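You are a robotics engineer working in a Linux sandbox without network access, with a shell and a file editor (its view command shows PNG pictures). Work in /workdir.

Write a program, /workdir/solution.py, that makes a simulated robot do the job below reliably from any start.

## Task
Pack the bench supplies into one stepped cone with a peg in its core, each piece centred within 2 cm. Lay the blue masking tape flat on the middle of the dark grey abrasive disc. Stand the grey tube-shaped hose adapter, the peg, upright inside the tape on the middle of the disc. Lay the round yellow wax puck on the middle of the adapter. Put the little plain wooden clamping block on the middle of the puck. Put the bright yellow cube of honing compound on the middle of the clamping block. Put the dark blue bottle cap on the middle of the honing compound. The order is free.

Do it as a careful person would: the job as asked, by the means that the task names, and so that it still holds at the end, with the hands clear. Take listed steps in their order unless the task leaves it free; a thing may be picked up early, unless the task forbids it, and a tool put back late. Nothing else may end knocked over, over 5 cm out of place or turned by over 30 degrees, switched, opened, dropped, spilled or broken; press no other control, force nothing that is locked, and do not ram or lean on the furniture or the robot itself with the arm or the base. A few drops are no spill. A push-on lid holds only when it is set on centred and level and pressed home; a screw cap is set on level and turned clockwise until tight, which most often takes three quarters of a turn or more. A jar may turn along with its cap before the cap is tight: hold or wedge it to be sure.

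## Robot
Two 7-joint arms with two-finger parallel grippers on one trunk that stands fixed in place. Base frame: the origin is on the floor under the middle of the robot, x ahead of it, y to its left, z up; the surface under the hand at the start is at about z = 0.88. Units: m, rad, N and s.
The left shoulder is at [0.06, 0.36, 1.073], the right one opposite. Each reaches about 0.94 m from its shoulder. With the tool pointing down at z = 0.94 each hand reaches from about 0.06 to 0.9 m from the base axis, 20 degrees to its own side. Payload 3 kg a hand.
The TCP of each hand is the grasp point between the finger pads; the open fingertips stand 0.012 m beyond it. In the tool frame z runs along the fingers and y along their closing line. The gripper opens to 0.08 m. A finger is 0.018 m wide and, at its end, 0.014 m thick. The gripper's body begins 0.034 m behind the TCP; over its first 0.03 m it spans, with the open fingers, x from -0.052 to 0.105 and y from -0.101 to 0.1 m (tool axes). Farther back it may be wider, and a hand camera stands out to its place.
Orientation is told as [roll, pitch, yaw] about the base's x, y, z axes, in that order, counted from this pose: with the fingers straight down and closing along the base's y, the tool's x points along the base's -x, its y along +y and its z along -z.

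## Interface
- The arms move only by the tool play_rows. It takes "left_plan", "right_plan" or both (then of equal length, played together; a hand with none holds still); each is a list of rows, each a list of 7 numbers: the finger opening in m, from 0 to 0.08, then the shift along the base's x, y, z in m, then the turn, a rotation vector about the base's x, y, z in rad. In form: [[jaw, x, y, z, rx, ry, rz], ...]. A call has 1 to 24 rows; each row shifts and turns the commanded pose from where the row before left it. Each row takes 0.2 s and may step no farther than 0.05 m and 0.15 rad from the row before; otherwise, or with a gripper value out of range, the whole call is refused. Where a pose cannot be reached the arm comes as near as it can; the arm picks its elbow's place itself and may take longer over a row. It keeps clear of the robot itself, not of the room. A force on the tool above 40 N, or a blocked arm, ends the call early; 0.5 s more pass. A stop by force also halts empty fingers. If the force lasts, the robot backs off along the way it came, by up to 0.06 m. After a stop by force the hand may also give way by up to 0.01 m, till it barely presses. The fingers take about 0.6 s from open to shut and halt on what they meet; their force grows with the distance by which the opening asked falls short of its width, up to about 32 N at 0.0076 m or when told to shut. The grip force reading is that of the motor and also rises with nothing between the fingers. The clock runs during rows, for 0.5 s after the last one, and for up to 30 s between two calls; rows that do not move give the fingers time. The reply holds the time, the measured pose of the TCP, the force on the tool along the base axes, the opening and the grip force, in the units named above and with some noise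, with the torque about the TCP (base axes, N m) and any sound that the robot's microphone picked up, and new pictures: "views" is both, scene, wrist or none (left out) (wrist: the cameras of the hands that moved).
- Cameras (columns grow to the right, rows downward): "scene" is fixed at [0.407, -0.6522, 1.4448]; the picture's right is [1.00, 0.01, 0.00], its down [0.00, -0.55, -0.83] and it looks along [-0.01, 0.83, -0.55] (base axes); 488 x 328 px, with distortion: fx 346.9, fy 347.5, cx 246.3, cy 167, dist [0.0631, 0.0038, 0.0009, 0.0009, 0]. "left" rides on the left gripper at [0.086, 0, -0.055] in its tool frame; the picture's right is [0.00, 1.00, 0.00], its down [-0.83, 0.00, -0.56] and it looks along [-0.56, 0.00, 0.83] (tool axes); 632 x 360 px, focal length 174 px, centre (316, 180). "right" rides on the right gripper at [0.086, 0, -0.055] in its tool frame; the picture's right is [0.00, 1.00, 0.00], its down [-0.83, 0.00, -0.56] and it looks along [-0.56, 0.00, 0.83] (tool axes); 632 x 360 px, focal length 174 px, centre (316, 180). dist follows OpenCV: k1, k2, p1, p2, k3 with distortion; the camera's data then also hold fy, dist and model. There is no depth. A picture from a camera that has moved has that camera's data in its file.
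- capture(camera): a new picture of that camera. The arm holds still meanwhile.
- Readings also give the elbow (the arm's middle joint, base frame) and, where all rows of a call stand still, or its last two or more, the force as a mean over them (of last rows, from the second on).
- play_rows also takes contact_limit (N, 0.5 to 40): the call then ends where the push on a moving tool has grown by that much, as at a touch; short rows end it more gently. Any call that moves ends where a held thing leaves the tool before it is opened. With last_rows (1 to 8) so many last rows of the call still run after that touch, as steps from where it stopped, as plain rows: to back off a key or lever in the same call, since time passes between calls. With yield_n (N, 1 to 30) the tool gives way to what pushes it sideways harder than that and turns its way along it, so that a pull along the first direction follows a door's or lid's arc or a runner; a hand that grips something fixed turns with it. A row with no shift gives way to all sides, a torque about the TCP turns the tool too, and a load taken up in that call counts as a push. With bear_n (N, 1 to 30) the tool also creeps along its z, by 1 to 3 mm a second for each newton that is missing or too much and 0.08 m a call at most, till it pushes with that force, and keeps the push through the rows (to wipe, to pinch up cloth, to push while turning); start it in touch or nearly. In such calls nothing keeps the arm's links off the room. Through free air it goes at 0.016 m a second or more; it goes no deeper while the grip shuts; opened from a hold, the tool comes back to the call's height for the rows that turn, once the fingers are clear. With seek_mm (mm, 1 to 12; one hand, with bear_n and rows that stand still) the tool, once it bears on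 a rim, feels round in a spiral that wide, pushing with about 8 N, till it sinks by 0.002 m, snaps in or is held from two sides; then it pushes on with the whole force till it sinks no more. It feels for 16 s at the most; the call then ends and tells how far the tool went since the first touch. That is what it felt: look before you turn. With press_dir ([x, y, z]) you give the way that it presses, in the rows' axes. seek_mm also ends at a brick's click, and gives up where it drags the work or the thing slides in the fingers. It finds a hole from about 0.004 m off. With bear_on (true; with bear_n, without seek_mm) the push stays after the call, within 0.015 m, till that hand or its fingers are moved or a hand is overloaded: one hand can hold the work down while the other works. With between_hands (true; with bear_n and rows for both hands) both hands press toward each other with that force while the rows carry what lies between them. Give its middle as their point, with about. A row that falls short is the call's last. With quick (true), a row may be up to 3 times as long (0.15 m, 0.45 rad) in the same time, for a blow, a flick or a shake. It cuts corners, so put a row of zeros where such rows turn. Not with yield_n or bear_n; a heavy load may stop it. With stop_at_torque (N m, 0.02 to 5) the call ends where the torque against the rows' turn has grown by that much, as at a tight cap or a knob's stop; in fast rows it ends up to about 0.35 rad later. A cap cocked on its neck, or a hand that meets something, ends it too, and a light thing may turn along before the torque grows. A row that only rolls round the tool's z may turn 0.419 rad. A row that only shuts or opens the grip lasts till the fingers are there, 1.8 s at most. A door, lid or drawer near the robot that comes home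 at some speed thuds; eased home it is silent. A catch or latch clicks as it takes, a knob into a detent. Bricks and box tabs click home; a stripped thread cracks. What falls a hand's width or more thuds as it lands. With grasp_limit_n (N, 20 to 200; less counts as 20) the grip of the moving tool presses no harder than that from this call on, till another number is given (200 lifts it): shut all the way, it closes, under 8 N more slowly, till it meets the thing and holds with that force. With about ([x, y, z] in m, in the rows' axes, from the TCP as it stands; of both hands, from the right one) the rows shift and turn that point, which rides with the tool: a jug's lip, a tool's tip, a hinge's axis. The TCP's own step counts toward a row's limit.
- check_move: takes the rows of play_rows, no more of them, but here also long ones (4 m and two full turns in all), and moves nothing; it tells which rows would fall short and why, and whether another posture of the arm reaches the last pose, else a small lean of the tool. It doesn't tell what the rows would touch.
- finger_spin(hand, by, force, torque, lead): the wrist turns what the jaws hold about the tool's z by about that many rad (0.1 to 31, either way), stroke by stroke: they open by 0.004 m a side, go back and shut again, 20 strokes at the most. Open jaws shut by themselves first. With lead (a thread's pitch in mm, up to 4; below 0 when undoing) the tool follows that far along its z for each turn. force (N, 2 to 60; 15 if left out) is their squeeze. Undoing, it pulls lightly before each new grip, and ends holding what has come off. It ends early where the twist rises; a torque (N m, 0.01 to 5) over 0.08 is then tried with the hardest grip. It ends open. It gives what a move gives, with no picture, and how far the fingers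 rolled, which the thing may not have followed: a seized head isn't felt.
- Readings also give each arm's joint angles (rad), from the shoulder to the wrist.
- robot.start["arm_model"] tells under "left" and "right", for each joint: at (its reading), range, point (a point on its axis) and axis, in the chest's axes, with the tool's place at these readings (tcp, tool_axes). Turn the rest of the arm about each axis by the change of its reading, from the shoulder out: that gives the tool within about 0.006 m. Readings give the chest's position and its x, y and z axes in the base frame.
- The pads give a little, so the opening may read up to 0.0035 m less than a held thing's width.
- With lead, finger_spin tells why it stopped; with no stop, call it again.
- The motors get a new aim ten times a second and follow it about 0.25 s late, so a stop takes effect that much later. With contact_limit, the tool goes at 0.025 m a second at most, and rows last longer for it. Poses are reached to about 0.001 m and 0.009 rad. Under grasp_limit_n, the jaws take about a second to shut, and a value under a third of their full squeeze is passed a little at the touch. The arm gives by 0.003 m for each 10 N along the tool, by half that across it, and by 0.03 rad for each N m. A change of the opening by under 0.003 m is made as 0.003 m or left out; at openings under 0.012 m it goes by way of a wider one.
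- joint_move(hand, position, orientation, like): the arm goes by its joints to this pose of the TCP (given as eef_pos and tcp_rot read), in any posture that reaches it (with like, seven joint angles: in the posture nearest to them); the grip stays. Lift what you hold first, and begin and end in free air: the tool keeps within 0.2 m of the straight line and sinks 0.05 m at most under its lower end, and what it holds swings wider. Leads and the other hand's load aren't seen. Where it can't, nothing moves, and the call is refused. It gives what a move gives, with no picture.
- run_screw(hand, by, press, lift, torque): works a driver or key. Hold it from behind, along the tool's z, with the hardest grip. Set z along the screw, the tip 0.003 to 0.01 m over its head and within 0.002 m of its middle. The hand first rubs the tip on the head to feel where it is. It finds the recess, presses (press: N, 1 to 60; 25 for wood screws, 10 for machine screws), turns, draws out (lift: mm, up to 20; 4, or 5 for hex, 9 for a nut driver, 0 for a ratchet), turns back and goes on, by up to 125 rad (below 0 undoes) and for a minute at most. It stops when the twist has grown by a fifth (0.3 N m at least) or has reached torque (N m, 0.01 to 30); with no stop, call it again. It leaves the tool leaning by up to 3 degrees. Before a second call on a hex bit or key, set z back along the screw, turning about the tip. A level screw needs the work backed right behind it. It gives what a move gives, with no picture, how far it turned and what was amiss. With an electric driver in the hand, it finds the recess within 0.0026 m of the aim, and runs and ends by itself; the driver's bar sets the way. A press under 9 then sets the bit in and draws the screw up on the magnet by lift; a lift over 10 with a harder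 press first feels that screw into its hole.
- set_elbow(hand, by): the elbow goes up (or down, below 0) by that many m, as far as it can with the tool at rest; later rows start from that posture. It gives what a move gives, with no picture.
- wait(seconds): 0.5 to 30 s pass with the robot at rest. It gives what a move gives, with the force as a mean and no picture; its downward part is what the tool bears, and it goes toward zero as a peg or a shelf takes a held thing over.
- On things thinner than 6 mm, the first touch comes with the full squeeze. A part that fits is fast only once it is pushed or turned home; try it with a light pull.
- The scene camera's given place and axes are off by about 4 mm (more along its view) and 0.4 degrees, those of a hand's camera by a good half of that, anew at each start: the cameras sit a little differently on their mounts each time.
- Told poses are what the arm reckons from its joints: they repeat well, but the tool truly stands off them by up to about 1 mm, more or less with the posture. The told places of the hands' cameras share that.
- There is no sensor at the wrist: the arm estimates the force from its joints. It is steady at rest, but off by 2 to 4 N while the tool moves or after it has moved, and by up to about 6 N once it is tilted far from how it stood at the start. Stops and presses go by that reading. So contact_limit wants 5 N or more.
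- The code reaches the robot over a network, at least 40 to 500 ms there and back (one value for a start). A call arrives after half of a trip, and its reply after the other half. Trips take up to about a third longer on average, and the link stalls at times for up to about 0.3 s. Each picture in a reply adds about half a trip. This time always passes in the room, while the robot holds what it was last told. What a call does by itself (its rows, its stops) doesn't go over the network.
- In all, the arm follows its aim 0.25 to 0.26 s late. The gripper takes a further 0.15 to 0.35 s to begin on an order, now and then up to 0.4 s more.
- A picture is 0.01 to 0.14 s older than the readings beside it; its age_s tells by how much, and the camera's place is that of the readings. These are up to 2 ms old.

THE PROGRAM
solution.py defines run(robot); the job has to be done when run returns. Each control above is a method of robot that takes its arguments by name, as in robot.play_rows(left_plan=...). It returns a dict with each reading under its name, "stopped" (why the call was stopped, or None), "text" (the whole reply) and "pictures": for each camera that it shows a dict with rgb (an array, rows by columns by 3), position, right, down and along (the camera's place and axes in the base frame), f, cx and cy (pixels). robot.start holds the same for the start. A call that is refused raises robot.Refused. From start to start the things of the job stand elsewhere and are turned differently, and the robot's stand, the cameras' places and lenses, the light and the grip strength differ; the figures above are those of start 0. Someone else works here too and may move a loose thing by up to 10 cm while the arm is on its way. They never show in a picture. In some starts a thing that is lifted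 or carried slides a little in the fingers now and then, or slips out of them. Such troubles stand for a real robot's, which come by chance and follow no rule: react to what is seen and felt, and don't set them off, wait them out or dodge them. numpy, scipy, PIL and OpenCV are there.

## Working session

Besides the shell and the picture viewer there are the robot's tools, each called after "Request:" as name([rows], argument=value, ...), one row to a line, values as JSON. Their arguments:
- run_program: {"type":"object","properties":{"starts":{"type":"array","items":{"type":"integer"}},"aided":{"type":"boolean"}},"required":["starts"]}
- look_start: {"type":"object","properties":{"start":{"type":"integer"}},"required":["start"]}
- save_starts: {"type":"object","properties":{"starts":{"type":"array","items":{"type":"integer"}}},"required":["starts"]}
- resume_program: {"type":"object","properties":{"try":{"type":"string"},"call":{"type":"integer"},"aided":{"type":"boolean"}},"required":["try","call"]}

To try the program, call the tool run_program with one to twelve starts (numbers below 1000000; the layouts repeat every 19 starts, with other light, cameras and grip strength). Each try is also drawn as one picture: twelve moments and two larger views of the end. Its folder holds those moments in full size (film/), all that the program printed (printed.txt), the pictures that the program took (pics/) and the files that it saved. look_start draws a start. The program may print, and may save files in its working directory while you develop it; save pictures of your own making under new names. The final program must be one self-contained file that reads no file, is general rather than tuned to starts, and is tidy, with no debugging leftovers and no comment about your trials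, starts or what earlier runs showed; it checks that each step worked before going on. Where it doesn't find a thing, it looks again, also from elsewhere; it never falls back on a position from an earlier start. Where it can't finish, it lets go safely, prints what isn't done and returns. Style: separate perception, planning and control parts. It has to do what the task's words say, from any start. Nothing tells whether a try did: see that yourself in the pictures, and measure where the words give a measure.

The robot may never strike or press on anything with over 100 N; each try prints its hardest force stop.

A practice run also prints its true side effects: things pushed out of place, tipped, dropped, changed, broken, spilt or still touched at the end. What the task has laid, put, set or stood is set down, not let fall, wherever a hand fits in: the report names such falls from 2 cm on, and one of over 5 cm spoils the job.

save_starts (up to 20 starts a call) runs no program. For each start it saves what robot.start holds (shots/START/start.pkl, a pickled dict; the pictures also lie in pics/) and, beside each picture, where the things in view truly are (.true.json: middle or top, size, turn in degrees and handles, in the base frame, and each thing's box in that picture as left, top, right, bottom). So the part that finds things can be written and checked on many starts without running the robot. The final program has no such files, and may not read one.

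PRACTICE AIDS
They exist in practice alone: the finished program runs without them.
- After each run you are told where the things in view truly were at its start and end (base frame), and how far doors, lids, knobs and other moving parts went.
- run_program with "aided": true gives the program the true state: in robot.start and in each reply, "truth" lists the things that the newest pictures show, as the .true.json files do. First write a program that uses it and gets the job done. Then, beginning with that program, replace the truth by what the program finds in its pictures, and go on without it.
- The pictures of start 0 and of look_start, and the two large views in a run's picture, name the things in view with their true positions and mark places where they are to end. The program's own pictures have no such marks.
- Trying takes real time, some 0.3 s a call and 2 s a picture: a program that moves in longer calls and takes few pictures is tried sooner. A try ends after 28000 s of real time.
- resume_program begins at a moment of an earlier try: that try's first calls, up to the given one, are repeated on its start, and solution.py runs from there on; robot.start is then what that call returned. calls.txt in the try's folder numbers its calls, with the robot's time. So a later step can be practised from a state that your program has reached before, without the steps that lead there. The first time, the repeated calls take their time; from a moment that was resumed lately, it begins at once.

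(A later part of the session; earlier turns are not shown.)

Request:
run_program(starts=[2026,2027,2028,31001,31002,31003,31004,31005])

```text
start 2026: the program ran to its end; ended at 301 s after 166 calls; force stops 0; side effects: none; picture: runs/026_start2026/film.png
truly, at the start (base frame, m): masking tape middle [0.393, 0.199, 0.892], turned 83.0 degrees; abrasive disc middle [0.486, 0.036, 0.884], turned -19.0 degrees; hose adapter middle [0.529, 0.513, 0.925], turned 178.0 degrees; beeswax puck middle [0.445, -0.144, 0.891], turned -46.0 degrees; clamping block middle [0.545, -0.168, 0.893], turned 140.0 degrees; honing compound middle [0.369, -0.335, 0.893], turned 157.0 degrees; lid middle [0.53, -0.239, 0.888], turned -90.0 degrees; walnut panel middle [0.659, -0.199, 0.889], turned -90.0 degrees; carbide insert middle [0.612, -0.07, 0.885], turned -81.0 degrees; carbide insert middle [0.636, -0.07, 0.885], turned -63.0 degrees; insert tray middle [0.624, -0.05, 0.888], turned -90.0 degrees; carbide insert middle [0.612, -0.03, 0.885], turned -90.0 degrees; sanding block middle [0.634, -0.359, 0.895], turned -5.0 degrees; worn carbide insert middle [0.629, 0.17, 0.954], turned -108.0 degrees; carbide insert middle [0.636, -0.03, 0.885], turned -72.0 degrees; star wrench middle [0.739, -0.04, 0.889], turned -90.0 degrees
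truly, at the end (base frame, m): masking tape middle [0.485, 0.035, 0.901], turned 81.0 degrees; abrasive disc middle [0.486, 0.036, 0.884], turned -19.0 degrees; hose adapter middle [0.486, 0.036, 0.934], turned 147.0 degrees; beeswax puck middle [0.486, 0.038, 0.99], turned -46.0 degrees; clamping block middle [0.486, 0.037, 1.014], turned 140.0 degrees; honing compound middle [0.486, 0.037, 1.04], turned -144.0 degrees; lid middle [0.485, 0.035, 1.061], turned -60.0 degrees; beech blank middle [0.424, -0.439, 0.9], turned -85.0 degrees; wax tin lid middle [0.554, -0.459, 0.916], turned -90.0 degrees; wax tin middle [0.554, -0.459, 0.899], turned -90.0 degrees; wooden mallet middle [0.544, -0.619, 0.91], turned 2.0 degrees; waterstone middle [0.624, 0.46, 0.898], turned -90.0 degrees; sanding block middle [0.634, -0.359, 0.895], turned -5.0 degrees; bench chisel middle [0.709, 0.454, 0.891], turned 180.0 degrees
Taking the masking tape to the stack.
Taking the hose adapter to the stack.
Taking the wax puck to the stack.
Taking the clamping block to the stack.
Taking the honing compound to the stack.
Taking the bottle cap to the stack.
The stack is complete.

start 2027: the program ran to its end; ended at 328 s after 193 calls; force stops 0; side effects: none; picture: runs/026_start2027/film.png
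truly, at the start (base frame, m): masking tape middle [0.563, 0.127, 0.892], turned 96.0 degrees; abrasive disc middle [0.456, -0.05, 0.884], turned 37.0 degrees; hose adapter middle [0.571, 0.519, 0.925], turned 100.0 degrees; beeswax puck middle [0.498, -0.231, 0.891], turned 56.0 degrees; clamping block middle [0.678, -0.131, 0.893], turned 136.0 degrees; honing compound middle [0.43, -0.405, 0.893], turned -131.0 degrees; lid middle [0.58, -0.312, 0.888], turned -90.0 degrees; worn carbide insert middle [0.679, 0.22, 0.954], turned -108.0 degrees; helical cutterhead middle [0.679, 0.23, 0.923], turned -90.0 degrees; cutterhead cradle middle [0.679, 0.22, 0.903], turned -90.0 degrees; brass brush middle [0.761, 0.219, 0.889], turned -87.0 degrees; carbide insert middle [0.662, 0.02, 0.885], turned -90.0 degrees; carbide insert middle [0.686, 0.02, 0.885], turned -72.0 degrees; insert tray middle [0.674, 0.0, 0.888], turned -90.0 degrees; bench dog middle [0.834, 0.269, 0.891], turned -10.0 degrees; carbide insert middle [0.662, -0.02, 0.885], turned -81.0 degrees
truly, at the end (base frame, m): masking tape middle [0.456, -0.05, 0.901], turned 61.0 degrees; abrasive disc middle [0.456, -0.05, 0.884], turned 37.0 degrees; hose adapter middle [0.457, -0.05, 0.934], turned 40.0 degrees; beeswax puck middle [0.456, -0.05, 0.99], turned 55.0 degrees; clamping block middle [0.455, -0.051, 1.014], turned 135.0 degrees; honing compound middle [0.455, -0.05, 1.04], turned -68.0 degrees; lid middle [0.454, -0.05, 1.061], turned -60.0 degrees; beech blank middle [0.474, -0.512, 0.9], turned -85.0 degrees; wax tin lid middle [0.604, -0.532, 0.916], turned -90.0 degrees; wax tin middle [0.604, -0.532, 0.899], turned -90.0 degrees; waterstone middle [0.674, 0.51, 0.898], turned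 -90.0 degrees; wooden mallet middle [0.594, -0.692, 0.91], turned 2.0 degrees; sanding block middle [0.684, -0.432, 0.895], turned -5.0 degrees
Taking the masking tape to the stack.
Setback: the masking tape is not where it was.
Taking the masking tape to the stack.
Taking the hose adapter to the stack.
Taking the wax puck to the stack.
Taking the clamping block to the stack.
Taking the honing compound to the stack.
Taking the bottle cap to the stack.
The stack is complete.

start 2028: the program ran to its end; ended at 354 s after 200 calls; force stops 0; side effects: none; picture: runs/026_start2028/film.png
truly, at the start (base frame, m): masking tape middle [0.499, 0.296, 0.892], turned 10.0 degrees; abrasive disc middle [0.504, 0.0, 0.884], turned -90.0 degrees; hose adapter middle [0.505, 0.474, 0.925], turned 26.0 degrees; beeswax puck middle [0.482, -0.189, 0.891], turned -69.0 degrees; clamping block middle [0.506, -0.308, 0.893], turned 84.0 degrees; honing compound middle [0.375, -0.129, 0.893], turned -136.0 degrees; lid middle [0.584, -0.28, 0.888], turned -90.0 degrees; worn carbide insert middle [0.629, 0.22, 0.954], turned -108.0 degrees; helical cutterhead middle [0.629, 0.23, 0.923], turned -90.0 degrees; walnut panel middle [0.713, -0.24, 0.889], turned -90.0 degrees; sanding block middle [0.688, -0.4, 0.895], turned -5.0 degrees; cutterhead cradle middle [0.629, 0.22, 0.903], turned -90.0 degrees; brass brush middle [0.711, 0.219, 0.889], turned -87.0 degrees; wax tin lid middle [0.608, -0.5, 0.916], turned -90.0 degrees; wax tin middle [0.608, -0.5, 0.899], turned -90.0 degrees; bench dog middle [0.784, 0.269, 0.891], turned -10.0 degrees
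truly, at the end (base frame, m): masking tape middle [0.504, 0.0, 0.901], turned -20.0 degrees; abrasive disc middle [0.504, 0.0, 0.884], turned -90.0 degrees; hose adapter middle [0.506, 0.0, 0.934], turned -4.0 degrees; beeswax puck middle [0.504, -0.001, 0.99], turned -66.0 degrees; clamping block middle [0.503, -0.001, 1.014], turned 115.0 degrees; honing compound middle [0.503, 0.001, 1.04], turned -137.0 degrees; lid middle [0.502, 0.0, 1.061], turned -60.0 degrees; beech blank middle [0.478, -0.48, 0.9], turned -85.0 degrees; wax tin lid middle [0.608, -0.5, 0.916], turned -90.0 degrees; wax tin middle [0.608, -0.5, 0.899], turned -90.0 degrees; waterstone middle [0.624, 0.51, 0.898], turned -90.0 degrees; wooden mallet middle [0.598, -0.66, 0.91], turned 2.0 degrees; bench chisel middle [0.709, 0.504, 0.891], turned 180.0 degrees
Taking the masking tape to the stack.
Taking the hose adapter to the stack.
Taking the wax puck to the stack.
Setback: the wax puck slipped out of the fingers.
Taking the wax puck to the stack.
Taking the clamping block to the stack.
Taking the honing compound to the stack.
Taking the bottle cap to the stack.
The stack is complete.

start 31001: the program ran to its end; ended at 313 s after 166 calls; force stops 0; side effects: none; picture: runs/026_start31001/film.png
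truly, at the start (base frame, m): masking tape middle [0.393, 0.199, 0.892], turned 83.0 degrees; abrasive disc middle [0.486, 0.036, 0.884], turned -19.0 degrees; hose adapter middle [0.529, 0.513, 0.925], turned 178.0 degrees; beeswax puck middle [0.445, -0.144, 0.891], turned -46.0 degrees; clamping block middle [0.545, -0.168, 0.893], turned 140.0 degrees; honing compound middle [0.369, -0.335, 0.893], turned 157.0 degrees; lid middle [0.53, -0.239, 0.888], turned -90.0 degrees; worn carbide insert middle [0.629, 0.17, 0.954], turned -108.0 degrees; helical cutterhead middle [0.629, 0.18, 0.923], turned -90.0 degrees; cutterhead cradle middle [0.629, 0.17, 0.903], turned -90.0 degrees; sanding block middle [0.634, -0.359, 0.895], turned -5.0 degrees; walnut panel middle [0.659, -0.199, 0.889], turned -90.0 degrees; wax tin lid middle [0.554, -0.459, 0.916], turned -90.0 degrees; waterstone middle [0.624, 0.46, 0.898], turned -90.0 degrees; brass brush middle [0.711, 0.169, 0.889], turned -87.0 degrees; wax tin middle [0.554, -0.459, 0.899], turned -90.0 degrees
truly, at the end (base frame, m): masking tape middle [0.486, 0.035, 0.901], turned 84.0 degrees; abrasive disc middle [0.486, 0.036, 0.884], turned -19.0 degrees; hose adapter middle [0.487, 0.036, 0.934], turned 148.0 degrees; beeswax puck middle [0.486, 0.037, 0.99], turned -46.0 degrees; clamping block middle [0.485, 0.038, 1.014], turned 140.0 degrees; honing compound middle [0.485, 0.039, 1.04], turned -142.0 degrees; lid middle [0.485, 0.036, 1.061], turned -60.0 degrees; beech blank middle [0.424, -0.439, 0.9], turned -85.0 degrees; wax tin lid middle [0.554, -0.459, 0.916], turned -90.0 degrees; wax tin middle [0.554, -0.459, 0.899], turned -90.0 degrees; wooden mallet middle [0.544, -0.619, 0.91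], turned 2.0 degrees; waterstone middle [0.624, 0.46, 0.898], turned -90.0 degrees; pine board middle [0.515, 0.84, 0.894], turned -90.0 degrees; sanding block middle [0.634, -0.359, 0.895], turned -5.0 degrees; low-angle block plane middle [0.684, 0.735, 0.906], turned -86.0 degrees; bench chisel middle [0.709, 0.454, 0.891], turned 180.0 degrees
Taking the masking tape to the stack.
Taking the hose adapter to the stack.
Taking the wax puck to the stack.
Taking the clamping block to the stack.
Taking the honing compound to the stack.
Taking the bottle cap to the stack.
The stack is complete.

start 31002: the program ran to its end; ended at 343 s after 193 calls; force stops 0; side effects: none; picture: runs/026_start31002/film.png
truly, at the start (base frame, m): masking tape middle [0.563, 0.127, 0.892], turned 96.0 degrees; abrasive disc middle [0.456, -0.05, 0.884], turned 37.0 degrees; hose adapter middle [0.571, 0.519, 0.925], turned 100.0 degrees; beeswax puck middle [0.498, -0.231, 0.891], turned 56.0 degrees; clamping block middle [0.678, -0.131, 0.893], turned 136.0 degrees; honing compound middle [0.43, -0.405, 0.893], turned -131.0 degrees; lid middle [0.58, -0.312, 0.888], turned -90.0 degrees; worn carbide insert middle [0.679, 0.22, 0.954], turned -108.0 degrees; helical cutterhead middle [0.679, 0.23, 0.923], turned -90.0 degrees; walnut panel middle [0.709, -0.272, 0.889], turned -90.0 degrees; cutterhead cradle middle [0.679, 0.22, 0.903], turned -90.0 degrees; sanding block middle [0.684, -0.432, 0.895], turned -5.0 degrees; brass brush middle [0.761, 0.219, 0.889], turned -87.0 degrees; carbide insert middle [0.662, 0.02, 0.885], turned -90.0 degrees; carbide insert middle [0.686, 0.02, 0.885], turned -72.0 degrees; insert tray middle [0.674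, 0.0, 0.888], turned -90.0 degrees
truly, at the end (base frame, m): masking tape middle [0.455, -0.05, 0.901], turned 66.0 degrees; abrasive disc middle [0.456, -0.05, 0.884], turned 37.0 degrees; hose adapter middle [0.456, -0.049, 0.934], turned 35.0 degrees; beeswax puck middle [0.455, -0.049, 0.99], turned 56.0 degrees; clamping block middle [0.455, -0.05, 1.014], turned 136.0 degrees; honing compound middle [0.456, -0.049, 1.04], turned -128.0 degrees; lid middle [0.456, -0.05, 1.061], turned -60.0 degrees; beech blank middle [0.474, -0.512, 0.9], turned -85.0 degrees; wax tin lid middle [0.604, -0.532, 0.916], turned -90.0 degrees; wax tin middle [0.604, -0.532, 0.899], turned -90.0 degrees; waterstone middle [0.674, 0.51, 0.898], turned -90.0 degrees; wooden mallet middle [0.594, -0.692, 0.91], turned 2.0 degrees; sanding block middle [0.684, -0.432, 0.895], turned -5.0 degrees
Taking the masking tape to the stack.
Setback: the masking tape is not where it was.
Taking the masking tape to the stack.
Taking the hose adapter to the stack.
The hose adapter has slid in the fingers.
The hose adapter has slid in the fingers.
Taking the wax puck to the stack.
Taking the clamping block to the stack.
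Taking the honing compound to the stack.
Taking the bottle cap to the stack.
The stack is complete.

start 31003: the program ran to its end; ended at 380 s after 195 calls; force stops 0; side effects: none; picture: runs/026_start31003/film.png
truly, at the start (base frame, m): masking tape middle [0.499, 0.296, 0.892], turned 10.0 degrees; abrasive disc middle [0.504, 0.0, 0.884], turned -90.0 degrees; hose adapter middle [0.505, 0.474, 0.925], turned 26.0 degrees; beeswax puck middle [0.482, -0.189, 0.891], turned -69.0 degrees; clamping block middle [0.506, -0.308, 0.893], turned 84.0 degrees; honing compound middle [0.375, -0.129, 0.893], turned -136.0 degrees; lid middle [0.584, -0.28, 0.888], turned -90.0 degrees; worn carbide insert middle [0.629, 0.22, 0.954], turned -108.0 degrees; walnut panel middle [0.713, -0.24, 0.889], turned -90.0 degrees; helical cutterhead middle [0.629, 0.23, 0.923], turned -90.0 degrees; sanding block middle [0.688, -0.4, 0.895], turned -5.0 degrees; wax tin lid middle [0.608, -0.5, 0.916], turned -90.0 degrees; beech blank middle [0.478, -0.48, 0.9], turned -85.0 degrees; cutterhead cradle middle [0.629, 0.22, 0.903], turned -90.0 degrees; carbide insert middle [0.612, -0.02, 0.885], turned -81.0 degrees; wax tin middle [0.608, -0.5, 0.899], turned -90.0 degrees
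truly, at the end (base frame, m): masking tape middle [0.504, 0.001, 0.901], turned -20.0 degrees; abrasive disc middle [0.504, 0.0, 0.884], turned -90.0 degrees; hose adapter middle [0.504, 0.0, 0.934], turned -3.0 degrees; beeswax puck middle [0.503, -0.001, 0.99], turned -70.0 degrees; clamping block middle [0.502, -0.001, 1.014], turned 116.0 degrees; honing compound middle [0.503, 0.0, 1.04], turned -136.0 degrees; lid middle [0.502, -0.001, 1.061], turned -60.0 degrees; beech blank middle [0.478, -0.48, 0.9], turned -85.0 degrees; wax tin lid middle [0.608, -0.5, 0.916], turned -90.0 degrees; wax tin middle [0.608, -0.5, 0.899], turned -90.0 degrees; waterstone middle [0.624, 0.51, 0.898], turned -90.0 degrees; wooden mallet middle [0.598, -0.66, 0.91], turned 2.0 degrees
Taking the masking tape to the stack.
Taking the hose adapter to the stack.
The hose adapter has slid in the fingers.
Taking the wax puck to the stack.
Setback: the wax puck is not where it was.
Taking the wax puck to the stack.
Taking the clamping block to the stack.
Taking the honing compound to the stack.
Taking the bottle cap to the stack.
The stack is complete.

start 31004: the program ran to its end; ended at 330 s after 164 calls; force stops 0; side effects: none; picture: runs/026_start31004/film.png
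truly, at the start (base frame, m): masking tape middle [0.541, 0.23, 0.892], turned 167.0 degrees; abrasive disc middle [0.435, 0.047, 0.884], turned 103.0 degrees; hose adapter middle [0.576, 0.516, 0.925], turned 10.0 degrees; beeswax puck middle [0.452, -0.137, 0.891], turned 139.0 degrees; clamping block middle [0.597, -0.072, 0.893], turned -109.0 degrees; honing compound middle [0.497, -0.248, 0.893], turned 152.0 degrees; lid middle [0.58, -0.234, 0.888], turned -90.0 degrees; walnut panel middle [0.709, -0.194, 0.889], turned -90.0 degrees; sanding block middle [0.684, -0.354, 0.895], turned -5.0 degrees; worn carbide insert middle [0.679, 0.22, 0.954], turned -108.0 degrees; insert screw middle [0.679, 0.22, 0.951], turned -90.0 degrees; wax tin lid middle [0.604, -0.454, 0.916], turned -90.0 degrees; helical cutterhead middle [0.679, 0.23, 0.923], turned -90.0 degrees; wax tin middle [0.604, -0.454, 0.899], turned -90.0 degrees; cutterhead cradle middle [0.679, 0.22, 0.903], turned -90.0 degrees; carbide insert middle [0.662, -0.02, 0.885], turned -81.0 degrees
truly, at the end (base frame, m): masking tape middle [0.435, 0.048, 0.901], turned 166.0 degrees; abrasive disc middle [0.435, 0.047, 0.884], turned 103.0 degrees; hose adapter middle [0.436, 0.047, 0.934], turned -50.0 degrees; beeswax puck middle [0.435, 0.047, 0.99], turned 139.0 degrees; clamping block middle [0.434, 0.047, 1.014], turned -109.0 degrees; honing compound middle [0.435, 0.048, 1.04], turned 154.0 degrees; lid middle [0.434, 0.047, 1.061], turned -59.0 degrees; beech blank middle [0.474, -0.434, 0.9], turned -85.0 degrees; wax tin lid middle [0.604, -0.454, 0.916], turned -90.0 degrees; wax tin middle [0.604, -0.454, 0.899], turned -90.0 degrees; wooden mallet middle [0.594, -0.614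, 0.91], turned 2.0 degrees; waterstone middle [0.674, 0.51, 0.898], turned -90.0 degrees
Taking the masking tape to the stack.
Taking the hose adapter to the stack.
Taking the wax puck to the stack.
Taking the clamping block to the stack.
Taking the honing compound to the stack.
Taking the bottle cap to the stack.
The stack is complete.

start 31005: the program ran to its end; ended at 338 s after 193 calls; force stops 0; side effects: none; picture: runs/026_start31005/film.png
truly, at the start (base frame, m): masking tape middle [0.512, 0.126, 0.892], turned 112.0 degrees; abrasive disc middle [0.465, -0.087, 0.884], turned 171.0 degrees; hose adapter middle [0.462, 0.418, 0.925], turned -87.0 degrees; beeswax puck middle [0.581, -0.236, 0.891], turned -12.0 degrees; clamping block middle [0.623, -0.396, 0.893], turned -132.0 degrees; honing compound middle [0.473, -0.312, 0.893], turned -51.0 degrees; lid middle [0.63, -0.33, 0.888], turned -90.0 degrees; worn carbide insert middle [0.679, 0.17, 0.954], turned -108.0 degrees; helical cutterhead middle [0.679, 0.18, 0.923], turned -90.0 degrees; cutterhead cradle middle [0.679, 0.17, 0.903], turned -90.0 degrees; brass brush middle [0.761, 0.169, 0.889], turned -87.0 degrees; carbide insert middle [0.662, -0.03, 0.885], turned -90.0 degrees; beech blank middle [0.524, -0.53, 0.9], turned -85.0 degrees; carbide insert middle [0.686, -0.03, 0.885], turned -72.0 degrees; insert tray middle [0.674, -0.05, 0.888], turned -90.0 degrees; star wrench middle [0.789, -0.04, 0.889], turned -90.0 degrees
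truly, at the end (base frame, m): masking tape middle [0.464, -0.087, 0.901], turned 112.0 degrees; abrasive disc middle [0.465, -0.087, 0.884], turned 171.0 degrees; hose adapter middle [0.465, -0.088, 0.934], turned -117.0 degrees; beeswax puck middle [0.464, -0.088, 0.99], turned -13.0 degrees; clamping block middle [0.463, -0.088, 1.014], turned -72.0 degrees; honing compound middle [0.464, -0.088, 1.04], turned -50.0 degrees; lid middle [0.462, -0.088, 1.061], turned -53.0 degrees; beech blank middle [0.524, -0.53, 0.9], turned -85.0 degrees; wax tin lid middle [0.654, -0.55, 0.916], turned -90.0 degrees; wax tin middle [0.654, -0.55, 0.899], turned -90.0 degrees; pine board middle [0.565, 0.84, 0.894], turned -90.0 degrees; waterstone middle [0.674, 0.46, 0.898], turned -90.0 degrees
Taking the masking tape to the stack.
Taking the hose adapter to the stack.
Setback: the hose adapter is not where it was.
Taking the hose adapter to the stack.
Taking the wax puck to the stack.
Taking the clamping block to the stack.
Taking the honing compound to the stack.
Taking the bottle cap to the stack.
The bottle cap has slid in the fingers.
The stack is complete.
```

Request:
run_program(starts=[47110,47111,47112,47113,47114,47115,47116,47117])

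```text
start 47110: the program ran to its end; ended at 308 s after 168 calls; force stops 0; side effects: none; picture: runs/027_start47110/film.png
truly, at the start (base frame, m): masking tape middle [0.384, 0.119, 0.892], turned -175.0 degrees; abrasive disc middle [0.464, -0.027, 0.884], turned -89.0 degrees; hose adapter middle [0.391, 0.406, 0.925], turned -163.0 degrees; beeswax puck middle [0.42, -0.265, 0.891], turned -96.0 degrees; clamping block middle [0.545, -0.246, 0.893], turned 75.0 degrees; honing compound middle [0.414, -0.38, 0.893], turned -36.0 degrees; lid middle [0.53, -0.313, 0.888], turned -90.0 degrees; worn carbide insert middle [0.629, 0.22, 0.954], turned -108.0 degrees; helical cutterhead middle [0.629, 0.23, 0.923], turned -90.0 degrees; carbide insert middle [0.612, 0.02, 0.885], turned -90.0 degrees; carbide insert middle [0.636, 0.02, 0.885], turned -72.0 degrees; insert tray middle [0.624, 0.0, 0.888], turned -90.0 degrees; carbide insert middle [0.612, -0.02, 0.885], turned -81.0 degrees; cutterhead cradle middle [0.629, 0.22, 0.903], turned -90.0 degrees; carbide insert middle [0.636, -0.02, 0.885], turned -63.0 degrees; beech blank middle [0.424, -0.513, 0.9], turned -85.0 degrees
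truly, at the end (base frame, m): masking tape middle [0.464, -0.027, 0.901], turned -176.0 degrees; abrasive disc middle [0.464, -0.027, 0.884], turned -89.0 degrees; hose adapter middle [0.465, -0.027, 0.934], turned 167.0 degrees; beeswax puck middle [0.465, -0.029, 0.99], turned -96.0 degrees; clamping block middle [0.465, -0.029, 1.014], turned 44.0 degrees; honing compound middle [0.465, -0.027, 1.04], turned -37.0 degrees; lid middle [0.463, -0.028, 1.061], turned -30.0 degrees; beech blank middle [0.424, -0.513, 0.9], turned -85.0 degrees; wax tin lid middle [0.554, -0.533, 0.916], turned -90.0 degrees; wax tin middle [0.554, -0.533, 0.899], turned -90.0 degrees; wooden mallet middle [0.544, -0.693, 0.91], turned 2.0 degrees; sanding block middle [0.634, -0.433, 0.895], turned -5.0 degrees
Taking the masking tape to the stack.
Taking the hose adapter to the stack.
Taking the wax puck to the stack.
Taking the clamping block to the stack.
Taking the honing compound to the stack.
Taking the bottle cap to the stack.
The stack is complete.

start 47111: the program ran to its end; ended at 326 s after 169 calls; force stops 0; side effects: none; picture: runs/027_start47111/film.png
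truly, at the start (base frame, m): masking tape middle [0.349, 0.247, 0.892], turned -106.0 degrees; abrasive disc middle [0.39, 0.024, 0.884], turned 31.0 degrees; hose adapter middle [0.413, 0.547, 0.925], turned 164.0 degrees; beeswax puck middle [0.331, -0.144, 0.891], turned 179.0 degrees; clamping block middle [0.616, -0.071, 0.893], turned -19.0 degrees; honing compound middle [0.439, -0.341, 0.893], turned -80.0 degrees; lid middle [0.438, -0.23, 0.888], turned -90.0 degrees; worn carbide insert middle [0.579, 0.27, 0.954], turned -108.0 degrees; insert screw middle [0.579, 0.27, 0.951], turned -90.0 degrees; helical cutterhead middle [0.579, 0.28, 0.923], turned -90.0 degrees; brass brush middle [0.661, 0.269, 0.889], turned -87.0 degrees; cutterhead cradle middle [0.579, 0.27, 0.903], turned -90.0 degrees; bench dog middle [0.734, 0.319, 0.891], turned -10.0 degrees; bench dog middle [0.742, 0.159, 0.891], turned 5.0 degrees; walnut panel middle [0.567, -0.19, 0.889], turned -90.0 degrees; star wrench middle [0.69, 0.06, 0.889], turned -90.0 degrees
truly, at the end (base frame, m): masking tape middle [0.389, 0.023, 0.901], turned -106.0 degrees; abrasive disc middle [0.39, 0.024, 0.884], turned 31.0 degrees; hose adapter middle [0.39, 0.024, 0.934], turned 103.0 degrees; beeswax puck middle [0.389, 0.025, 0.99], turned 179.0 degrees; clamping block middle [0.39, 0.023, 1.014], turned -19.0 degrees; honing compound middle [0.39, 0.024, 1.04], turned -49.0 degrees; lid middle [0.39, 0.023, 1.061], turned -30.0 degrees; beech blank middle [0.332, -0.43, 0.9], turned -85.0 degrees; wax tin lid middle [0.462, -0.45, 0.916], turned -90.0 degrees; wax tin middle [0.462, -0.45, 0.899], turned -90.0 degrees; wooden mallet middle [0.452, -0.61, 0.91], turned 2.0 degrees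; waterstone middle [0.574, 0.56, 0.898], turned -90.0 degrees; sanding block middle [0.542, -0.35, 0.895], turned -5.0 degrees; bench chisel middle [0.659, 0.554, 0.891], turned 180.0 degrees; worn carbide insert middle [0.579, 0.27, 0.954], turned -108.0 degrees; helical cutterhead middle [0.579, 0.28, 0.923], turned -90.0 degrees
Taking the masking tape to the stack.
Taking the hose adapter to the stack.
Taking the wax puck to the stack.
Taking the clamping block to the stack.
The clamping block has slid in the fingers.
Taking the honing compound to the stack.
The honing compound has slid in the fingers.
Taking the bottle cap to the stack.
The stack is complete.

start 47112: the program ran to its end; ended at 296 s after 166 calls; force stops 0; side effects: none; picture: runs/027_start47112/film.png
truly, at the start (base frame, m): masking tape middle [0.5, 0.208, 0.892], turned -64.0 degrees; abrasive disc middle [0.413, -0.016, 0.884], turned -12.0 degrees; hose adapter middle [0.495, 0.348, 0.925], turned 157.0 degrees; beeswax puck middle [0.382, -0.185, 0.891], turned -89.0 degrees; clamping block middle [0.43, -0.266, 0.893], turned 82.0 degrees; honing compound middle [0.363, -0.326, 0.893], turned 118.0 degrees; lid middle [0.495, -0.28, 0.888], turned -90.0 degrees; worn carbide insert middle [0.629, 0.22, 0.954], turned -108.0 degrees; helical cutterhead middle [0.629, 0.23, 0.923], turned -90.0 degrees; cutterhead cradle middle [0.629, 0.22, 0.903], turned -90.0 degrees; walnut panel middle [0.625, -0.24, 0.889], turned -90.0 degrees; brass brush middle [0.711, 0.219, 0.889], turned -87.0 degrees; carbide insert middle [0.612, 0.02, 0.885], turned -90.0 degrees; sanding block middle [0.6, -0.4, 0.895], turned -5.0 degrees; carbide insert middle [0.636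, 0.02, 0.885], turned -72.0 degrees; insert tray middle [0.624, 0.0, 0.888], turned -90.0 degrees
truly, at the end (base frame, m): masking tape middle [0.413, -0.015, 0.901], turned -64.0 degrees; abrasive disc middle [0.413, -0.016, 0.884], turned -12.0 degrees; hose adapter middle [0.414, -0.015, 0.934], turned 128.0 degrees; beeswax puck middle [0.413, -0.014, 0.99], turned -89.0 degrees; clamping block middle [0.413, -0.016, 1.014], turned 111.0 degrees; honing compound middle [0.413, -0.016, 1.04], turned -151.0 degrees; lid middle [0.413, -0.016, 1.061], turned -59.0 degrees; beech blank middle [0.39, -0.48, 0.9], turned -85.0 degrees; wax tin lid middle [0.52, -0.5, 0.916], turned -90.0 degrees; wax tin middle [0.52, -0.5, 0.899], turned -90.0 degrees; wooden mallet middle [0.51, -0.66, 0.91], turned 2.0 degrees; waterstone middle [0.624, 0.51, 0.898], turned -90.0 degrees; sanding block middle [0.6, -0.4, 0.895], turned -5.0 degrees; bench chisel middle [0.709, 0.504, 0.891], turned 180.0 degrees
Taking the masking tape to the stack.
Taking the hose adapter to the stack.
Taking the wax puck to the stack.
Taking the clamping block to the stack.
Taking the honing compound to the stack.
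Taking the bottle cap to the stack.
The stack is complete.

start 47113: the program ran to its end; ended at 459 s after 260 calls; force stops 0; side effects: none; picture: runs/027_start47113/film.png
truly, at the start (base frame, m): masking tape middle [0.393, 0.199, 0.892], turned 83.0 degrees; abrasive disc middle [0.486, 0.036, 0.884], turned -19.0 degrees; hose adapter middle [0.529, 0.513, 0.925], turned 178.0 degrees; beeswax puck middle [0.445, -0.144, 0.891], turned -46.0 degrees; clamping block middle [0.545, -0.168, 0.893], turned 140.0 degrees; honing compound middle [0.369, -0.335, 0.893], turned 157.0 degrees; lid middle [0.53, -0.239, 0.888], turned -90.0 degrees; worn carbide insert middle [0.629, 0.17, 0.954], turned -108.0 degrees; insert screw middle [0.629, 0.17, 0.951], turned -90.0 degrees; helical cutterhead middle [0.629, 0.18, 0.923], turned -90.0 degrees; waterstone middle [0.624, 0.46, 0.898], turned -90.0 degrees; walnut panel middle [0.659, -0.199, 0.889], turned -90.0 degrees; cutterhead cradle middle [0.629, 0.17, 0.903], turned -90.0 degrees; sanding block middle [0.634, -0.359, 0.895], turned -5.0 degrees; brass brush middle [0.711, 0.169, 0.889], turned -87.0 degrees; carbide insert middle [0.636, -0.07, 0.885], turned -63.0 degrees
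truly, at the end (base frame, m): masking tape middle [0.485, 0.034, 0.901], turned 78.0 degrees; abrasive disc middle [0.486, 0.036, 0.884], turned -19.0 degrees; hose adapter middle [0.486, 0.035, 0.934], turned 148.0 degrees; beeswax puck middle [0.485, 0.037, 0.99], turned -47.0 degrees; clamping block middle [0.484, 0.036, 1.014], turned -61.0 degrees; honing compound middle [0.485, 0.037, 1.04], turned -143.0 degrees; lid middle [0.485, 0.037, 1.061], turned -60.0 degrees; beech blank middle [0.424, -0.439, 0.9], turned -85.0 degrees; wax tin lid middle [0.554, -0.459, 0.916], turned -90.0 degrees; wax tin middle [0.554, -0.459, 0.899], turned -90.0 degrees; wooden mallet middle [0.544, -0.619, 0.91], turned 2.0 degrees; waterstone middle [0.624, 0.46, 0.898], turned -90.0 degrees; pine board middle [0.515, 0.84, 0.894], turned -90.0 degrees; sanding block middle [0.634, -0.359, 0.895], turned -5.0 degrees; bench chisel middle [0.709, 0.454, 0.891], turned 180.0 degrees
Taking the masking tape to the stack.
Taking the hose adapter to the stack.
Taking the wax puck to the stack.
Taking the clamping block to the stack.
Setback: the clamping block is not where it was.
Taking the clamping block to the stack.
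Setback: the clamping block slipped out of the fingers.
Taking the clamping block to the stack.
Taking the clamping block to another place.
Taking the clamping block to the stack.
Taking the honing compound to the stack.
Taking the bottle cap to the stack.
The stack is complete.

start 47114: the program ran to its end; ended at 307 s after 164 calls; force stops 0; side effects: none; picture: runs/027_start47114/film.png
truly, at the start (base frame, m): masking tape middle [0.563, 0.127, 0.892], turned 96.0 degrees; abrasive disc middle [0.456, -0.05, 0.884], turned 37.0 degrees; hose adapter middle [0.571, 0.519, 0.925], turned 100.0 degrees; beeswax puck middle [0.498, -0.231, 0.891], turned 56.0 degrees; clamping block middle [0.678, -0.131, 0.893], turned 136.0 degrees; honing compound middle [0.43, -0.405, 0.893], turned -131.0 degrees; lid middle [0.58, -0.312, 0.888], turned -90.0 degrees; worn carbide insert middle [0.679, 0.22, 0.954], turned -108.0 degrees; helical cutterhead middle [0.679, 0.23, 0.923], turned -90.0 degrees; cutterhead cradle middle [0.679, 0.22, 0.903], turned -90.0 degrees; brass brush middle [0.761, 0.219, 0.889], turned -87.0 degrees; carbide insert middle [0.662, 0.02, 0.885], turned -90.0 degrees; carbide insert middle [0.686, 0.02, 0.885], turned -72.0 degrees; insert tray middle [0.674, 0.0, 0.888], turned -90.0 degrees; star wrench middle [0.79, 0.01, 0.889], turned -90.0 degrees; walnut panel middle [0.709, -0.272, 0.889], turned -90.0 degrees
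truly, at the end (base frame, m): masking tape middle [0.455, -0.049, 0.901], turned 97.0 degrees; abrasive disc middle [0.456, -0.05, 0.884], turned 37.0 degrees; hose adapter middle [0.456, -0.05, 0.934], turned 40.0 degrees; beeswax puck middle [0.455, -0.051, 0.99], turned 56.0 degrees; clamping block middle [0.456, -0.051, 1.014], turned 135.0 degrees; honing compound middle [0.454, -0.05, 1.04], turned -130.0 degrees; lid middle [0.454, -0.05, 1.061], turned -63.0 degrees; beech blank middle [0.474, -0.512, 0.9], turned -85.0 degrees; wax tin lid middle [0.604, -0.532, 0.916], turned -90.0 degrees; wax tin middle [0.604, -0.532, 0.899], turned -90.0 degrees; waterstone middle [0.674, 0.51, 0.898], turned -90.0 degrees; wooden mallet middle [0.594, -0.692, 0.91], turned 2.0 degrees; sanding block middle [0.684, -0.432, 0.895], turned -5.0 degrees
Taking the masking tape to the stack.
Taking the hose adapter to the stack.
Taking the wax puck to the stack.
Taking the clamping block to the stack.
Taking the honing compound to the stack.
The honing compound has slid in the fingers.
Taking the bottle cap to the stack.
The stack is complete.

start 47115: the program ran to its end; ended at 332 s after 168 calls; force stops 0; side effects: none; picture: runs/027_start47115/film.png
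truly, at the start (base frame, m): masking tape middle [0.499, 0.296, 0.892], turned 10.0 degrees; abrasive disc middle [0.504, 0.0, 0.884], turned -90.0 degrees; hose adapter middle [0.505, 0.474, 0.925], turned 26.0 degrees; beeswax puck middle [0.482, -0.189, 0.891], turned -69.0 degrees; clamping block middle [0.506, -0.308, 0.893], turned 84.0 degrees; honing compound middle [0.375, -0.129, 0.893], turned -136.0 degrees; lid middle [0.584, -0.28, 0.888], turned -90.0 degrees; worn carbide insert middle [0.629, 0.22, 0.954], turned -108.0 degrees; helical cutterhead middle [0.629, 0.23, 0.923], turned -90.0 degrees; cutterhead cradle middle [0.629, 0.22, 0.903], turned -90.0 degrees; brass brush middle [0.711, 0.219, 0.889], turned -87.0 degrees; walnut panel middle [0.713, -0.24, 0.889], turned -90.0 degrees; sanding block middle [0.688, -0.4, 0.895], turned -5.0 degrees; carbide insert middle [0.612, 0.02, 0.885], turned -90.0 degrees; carbide insert middle [0.636, 0.02, 0.885], turned -72.0 degrees; wax tin lid middle [0.608, -0.5, 0.916], turned -90.0 degrees
truly, at the end (base frame, m): masking tape middle [0.503, 0.0, 0.901], turned -23.0 degrees; abrasive disc middle [0.504, 0.0, 0.884], turned -90.0 degrees; hose adapter middle [0.505, 0.0, 0.934], turned -4.0 degrees; beeswax puck middle [0.502, -0.002, 0.99], turned -68.0 degrees; clamping block middle [0.502, -0.002, 1.014], turned 114.0 degrees; honing compound middle [0.502, 0.0, 1.04], turned -136.0 degrees; lid middle [0.502, -0.003, 1.061], turned -60.0 degrees; beech blank middle [0.478, -0.48, 0.9], turned -85.0 degrees; wax tin lid middle [0.608, -0.5, 0.916], turned -90.0 degrees; wax tin middle [0.608, -0.5, 0.899], turned -90.0 degrees; waterstone middle [0.624, 0.51, 0.898], turned -90.0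 degrees; wooden mallet middle [0.598, -0.66, 0.91], turned 2.0 degrees; bench chisel middle [0.709, 0.504, 0.891], turned 180.0 degrees
Taking the masking tape to the stack.
Taking the hose adapter to the stack.
Taking the wax puck to the stack.
Taking the clamping block to the stack.
Taking the honing compound to the stack.
Taking the bottle cap to the stack.
The stack is complete.

start 47116: the program ran to its end; ended at 353 s after 193 calls; force stops 0; side effects: none; picture: runs/027_start47116/film.png
truly, at the start (base frame, m): masking tape middle [0.541, 0.23, 0.892], turned 167.0 degrees; abrasive disc middle [0.435, 0.047, 0.884], turned 103.0 degrees; hose adapter middle [0.576, 0.516, 0.925], turned 10.0 degrees; beeswax puck middle [0.452, -0.137, 0.891], turned 139.0 degrees; clamping block middle [0.597, -0.072, 0.893], turned -109.0 degrees; honing compound middle [0.497, -0.248, 0.893], turned 152.0 degrees; lid middle [0.58, -0.234, 0.888], turned -90.0 degrees; worn carbide insert middle [0.679, 0.22, 0.954], turned -108.0 degrees; helical cutterhead middle [0.679, 0.23, 0.923], turned -90.0 degrees; cutterhead cradle middle [0.679, 0.22, 0.903], turned -90.0 degrees; brass brush middle [0.761, 0.219, 0.889], turned -87.0 degrees; walnut panel middle [0.709, -0.194, 0.889], turned -90.0 degrees; sanding block middle [0.684, -0.354, 0.895], turned -5.0 degrees; bench dog middle [0.834, 0.27, 0.891], turned -10.0 degrees; wax tin lid middle [0.604, -0.454, 0.916], turned -90.0 degrees; beech blank middle [0.474, -0.434, 0.9], turned -85.0 degrees
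truly, at the end (base frame, m): masking tape middle [0.436, 0.048, 0.901], turned 133.0 degrees; abrasive disc middle [0.435, 0.047, 0.884], turned 103.0 degrees; hose adapter middle [0.436, 0.048, 0.934], turned -50.0 degrees; beeswax puck middle [0.435, 0.049, 0.99], turned 139.0 degrees; clamping block middle [0.434, 0.048, 1.014], turned -108.0 degrees; honing compound middle [0.435, 0.048, 1.04], turned 153.0 degrees; lid middle [0.434, 0.047, 1.061], turned -60.0 degrees; beech blank middle [0.474, -0.434, 0.9], turned -85.0 degrees; wax tin lid middle [0.604, -0.454, 0.916], turned -90.0 degrees; wax tin middle [0.604, -0.454, 0.899], turned -90.0 degrees; wooden mallet middle [0.594, -0.614, 0.91], turned 2.0 degrees; waterstone middle [0.674, 0.51, 0.898], turned -90.0 degrees
Taking the masking tape to the stack.
Setback: the masking tape is not where it was.
Taking the masking tape to the stack.
Taking the hose adapter to the stack.
Taking the wax puck to the stack.
Taking the clamping block to the stack.
Taking the honing compound to the stack.
Taking the bottle cap to the stack.
The stack is complete.

start 47117: the program ran to its end; ended at 330 s after 164 calls; force stops 0; side effects: none; picture: runs/027_start47117/film.png
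truly, at the start (base frame, m): masking tape middle [0.512, 0.126, 0.892], turned 112.0 degrees; abrasive disc middle [0.465, -0.087, 0.884], turned 171.0 degrees; hose adapter middle [0.462, 0.418, 0.925], turned -87.0 degrees; beeswax puck middle [0.581, -0.236, 0.891], turned -12.0 degrees; clamping block middle [0.623, -0.396, 0.893], turned -132.0 degrees; honing compound middle [0.473, -0.312, 0.893], turned -51.0 degrees; lid middle [0.63, -0.33, 0.888], turned -90.0 degrees; worn carbide insert middle [0.679, 0.17, 0.954], turned -108.0 degrees; helical cutterhead middle [0.679, 0.18, 0.923], turned -90.0 degrees; sanding block middle [0.734, -0.45, 0.895], turned -5.0 degrees; walnut panel middle [0.759, -0.29, 0.889], turned -90.0 degrees; wax tin lid middle [0.654, -0.55, 0.916], turned -90.0 degrees; beech blank middle [0.524, -0.53, 0.9], turned -85.0 degrees; cutterhead cradle middle [0.679, 0.17, 0.903], turned -90.0 degrees; wax tin middle [0.654, -0.55, 0.899], turned -90.0 degrees; carbide insert middle [0.662, -0.03, 0.885], turned -90.0 degrees
truly, at the end (base frame, m): masking tape middle [0.465, -0.086, 0.901], turned 113.0 degrees; abrasive disc middle [0.465, -0.087, 0.884], turned 171.0 degrees; hose adapter middle [0.466, -0.085, 0.934], turned -147.0 degrees; beeswax puck middle [0.464, -0.087, 0.99], turned -13.0 degrees; clamping block middle [0.464, -0.088, 1.014], turned -71.0 degrees; honing compound middle [0.465, -0.088, 1.04], turned -50.0 degrees; lid middle [0.464, -0.086, 1.061], turned -60.0 degrees; beech blank middle [0.524, -0.53, 0.9], turned -85.0 degrees; wax tin lid middle [0.654, -0.55, 0.916], turned -90.0 degrees; wax tin middle [0.654, -0.55, 0.899], turned -90.0 degrees; pine board middle [0.565, 0.84, 0.894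], turned -90.0 degrees; waterstone middle [0.674, 0.46, 0.898], turned -90.0 degrees
Taking the masking tape to the stack.
Taking the hose adapter to the stack.
Taking the wax puck to the stack.
Taking the clamping block to the stack.
Taking the honing compound to the stack.
Taking the bottle cap to the stack.
The stack is complete.
```

View /workdir/runs/027_start47113/film.png

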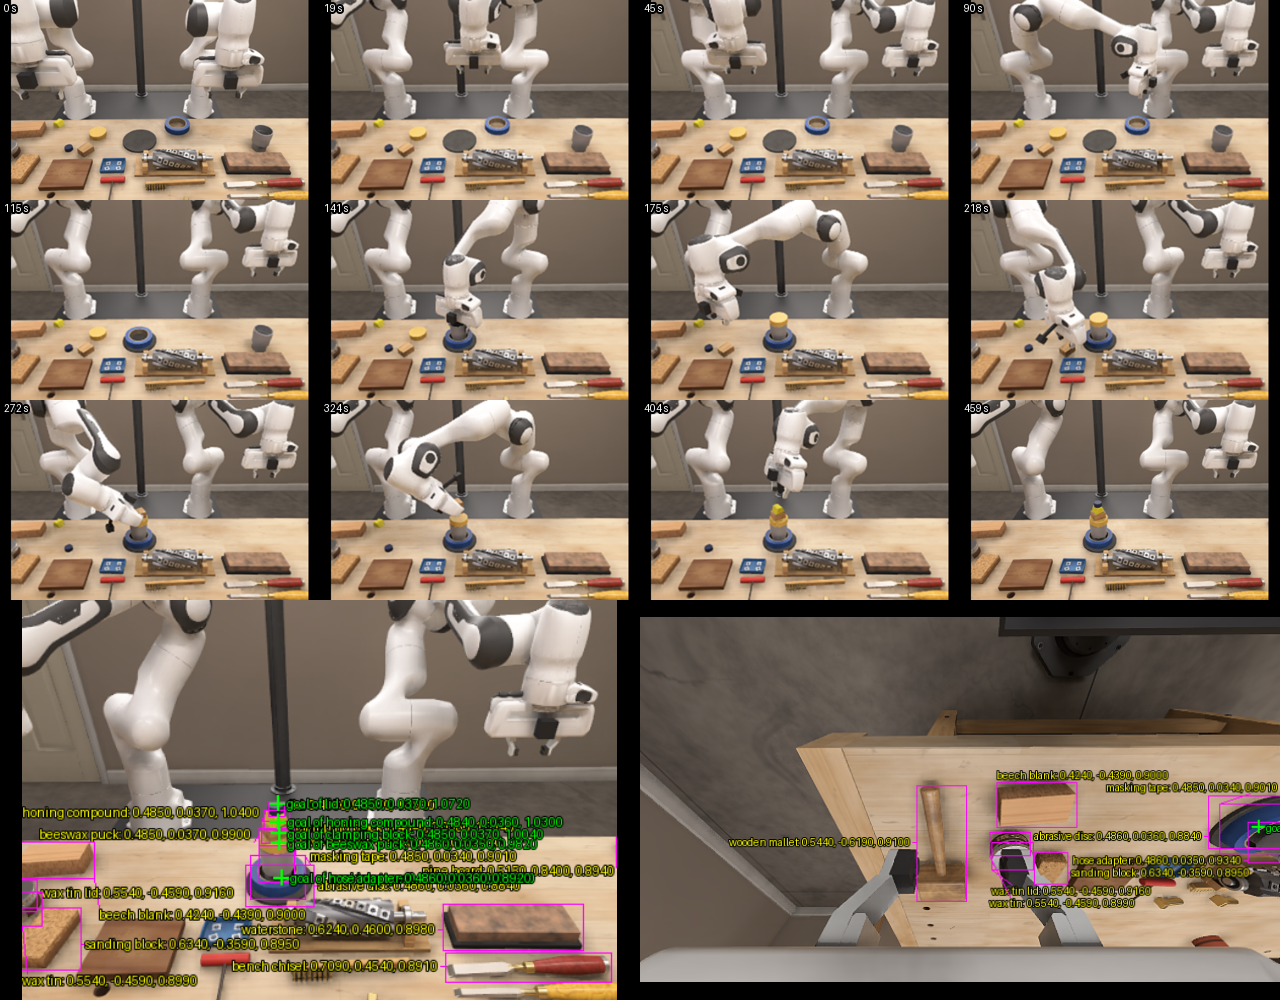

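```bash
cd /workdir; ls runs/027_start47113 runs/027_start47113/film; ls runs/027_start47113/pics | tail -12; cmp solution.py dev/solution_v2.py && echo same
```

```text
runs/027_start47113:
calls.txt
film
film.png
pics
printed.txt
solution.py

runs/027_start47113/film:
00_0s.png
01_19s.png
02_45s.png
03_90s.png
04_115s.png
05_141s.png
06_175s.png
07_218s.png
08_272s.png
09_324s.png
10_404s.png
11_459s.png
280_right.json
280_right.png
286_right.json
286_right.png
288_right.json
288_right.png
290_right.json
290_right.png
292_right.json
292_right.png
295_right.json
295_right.png
same
```

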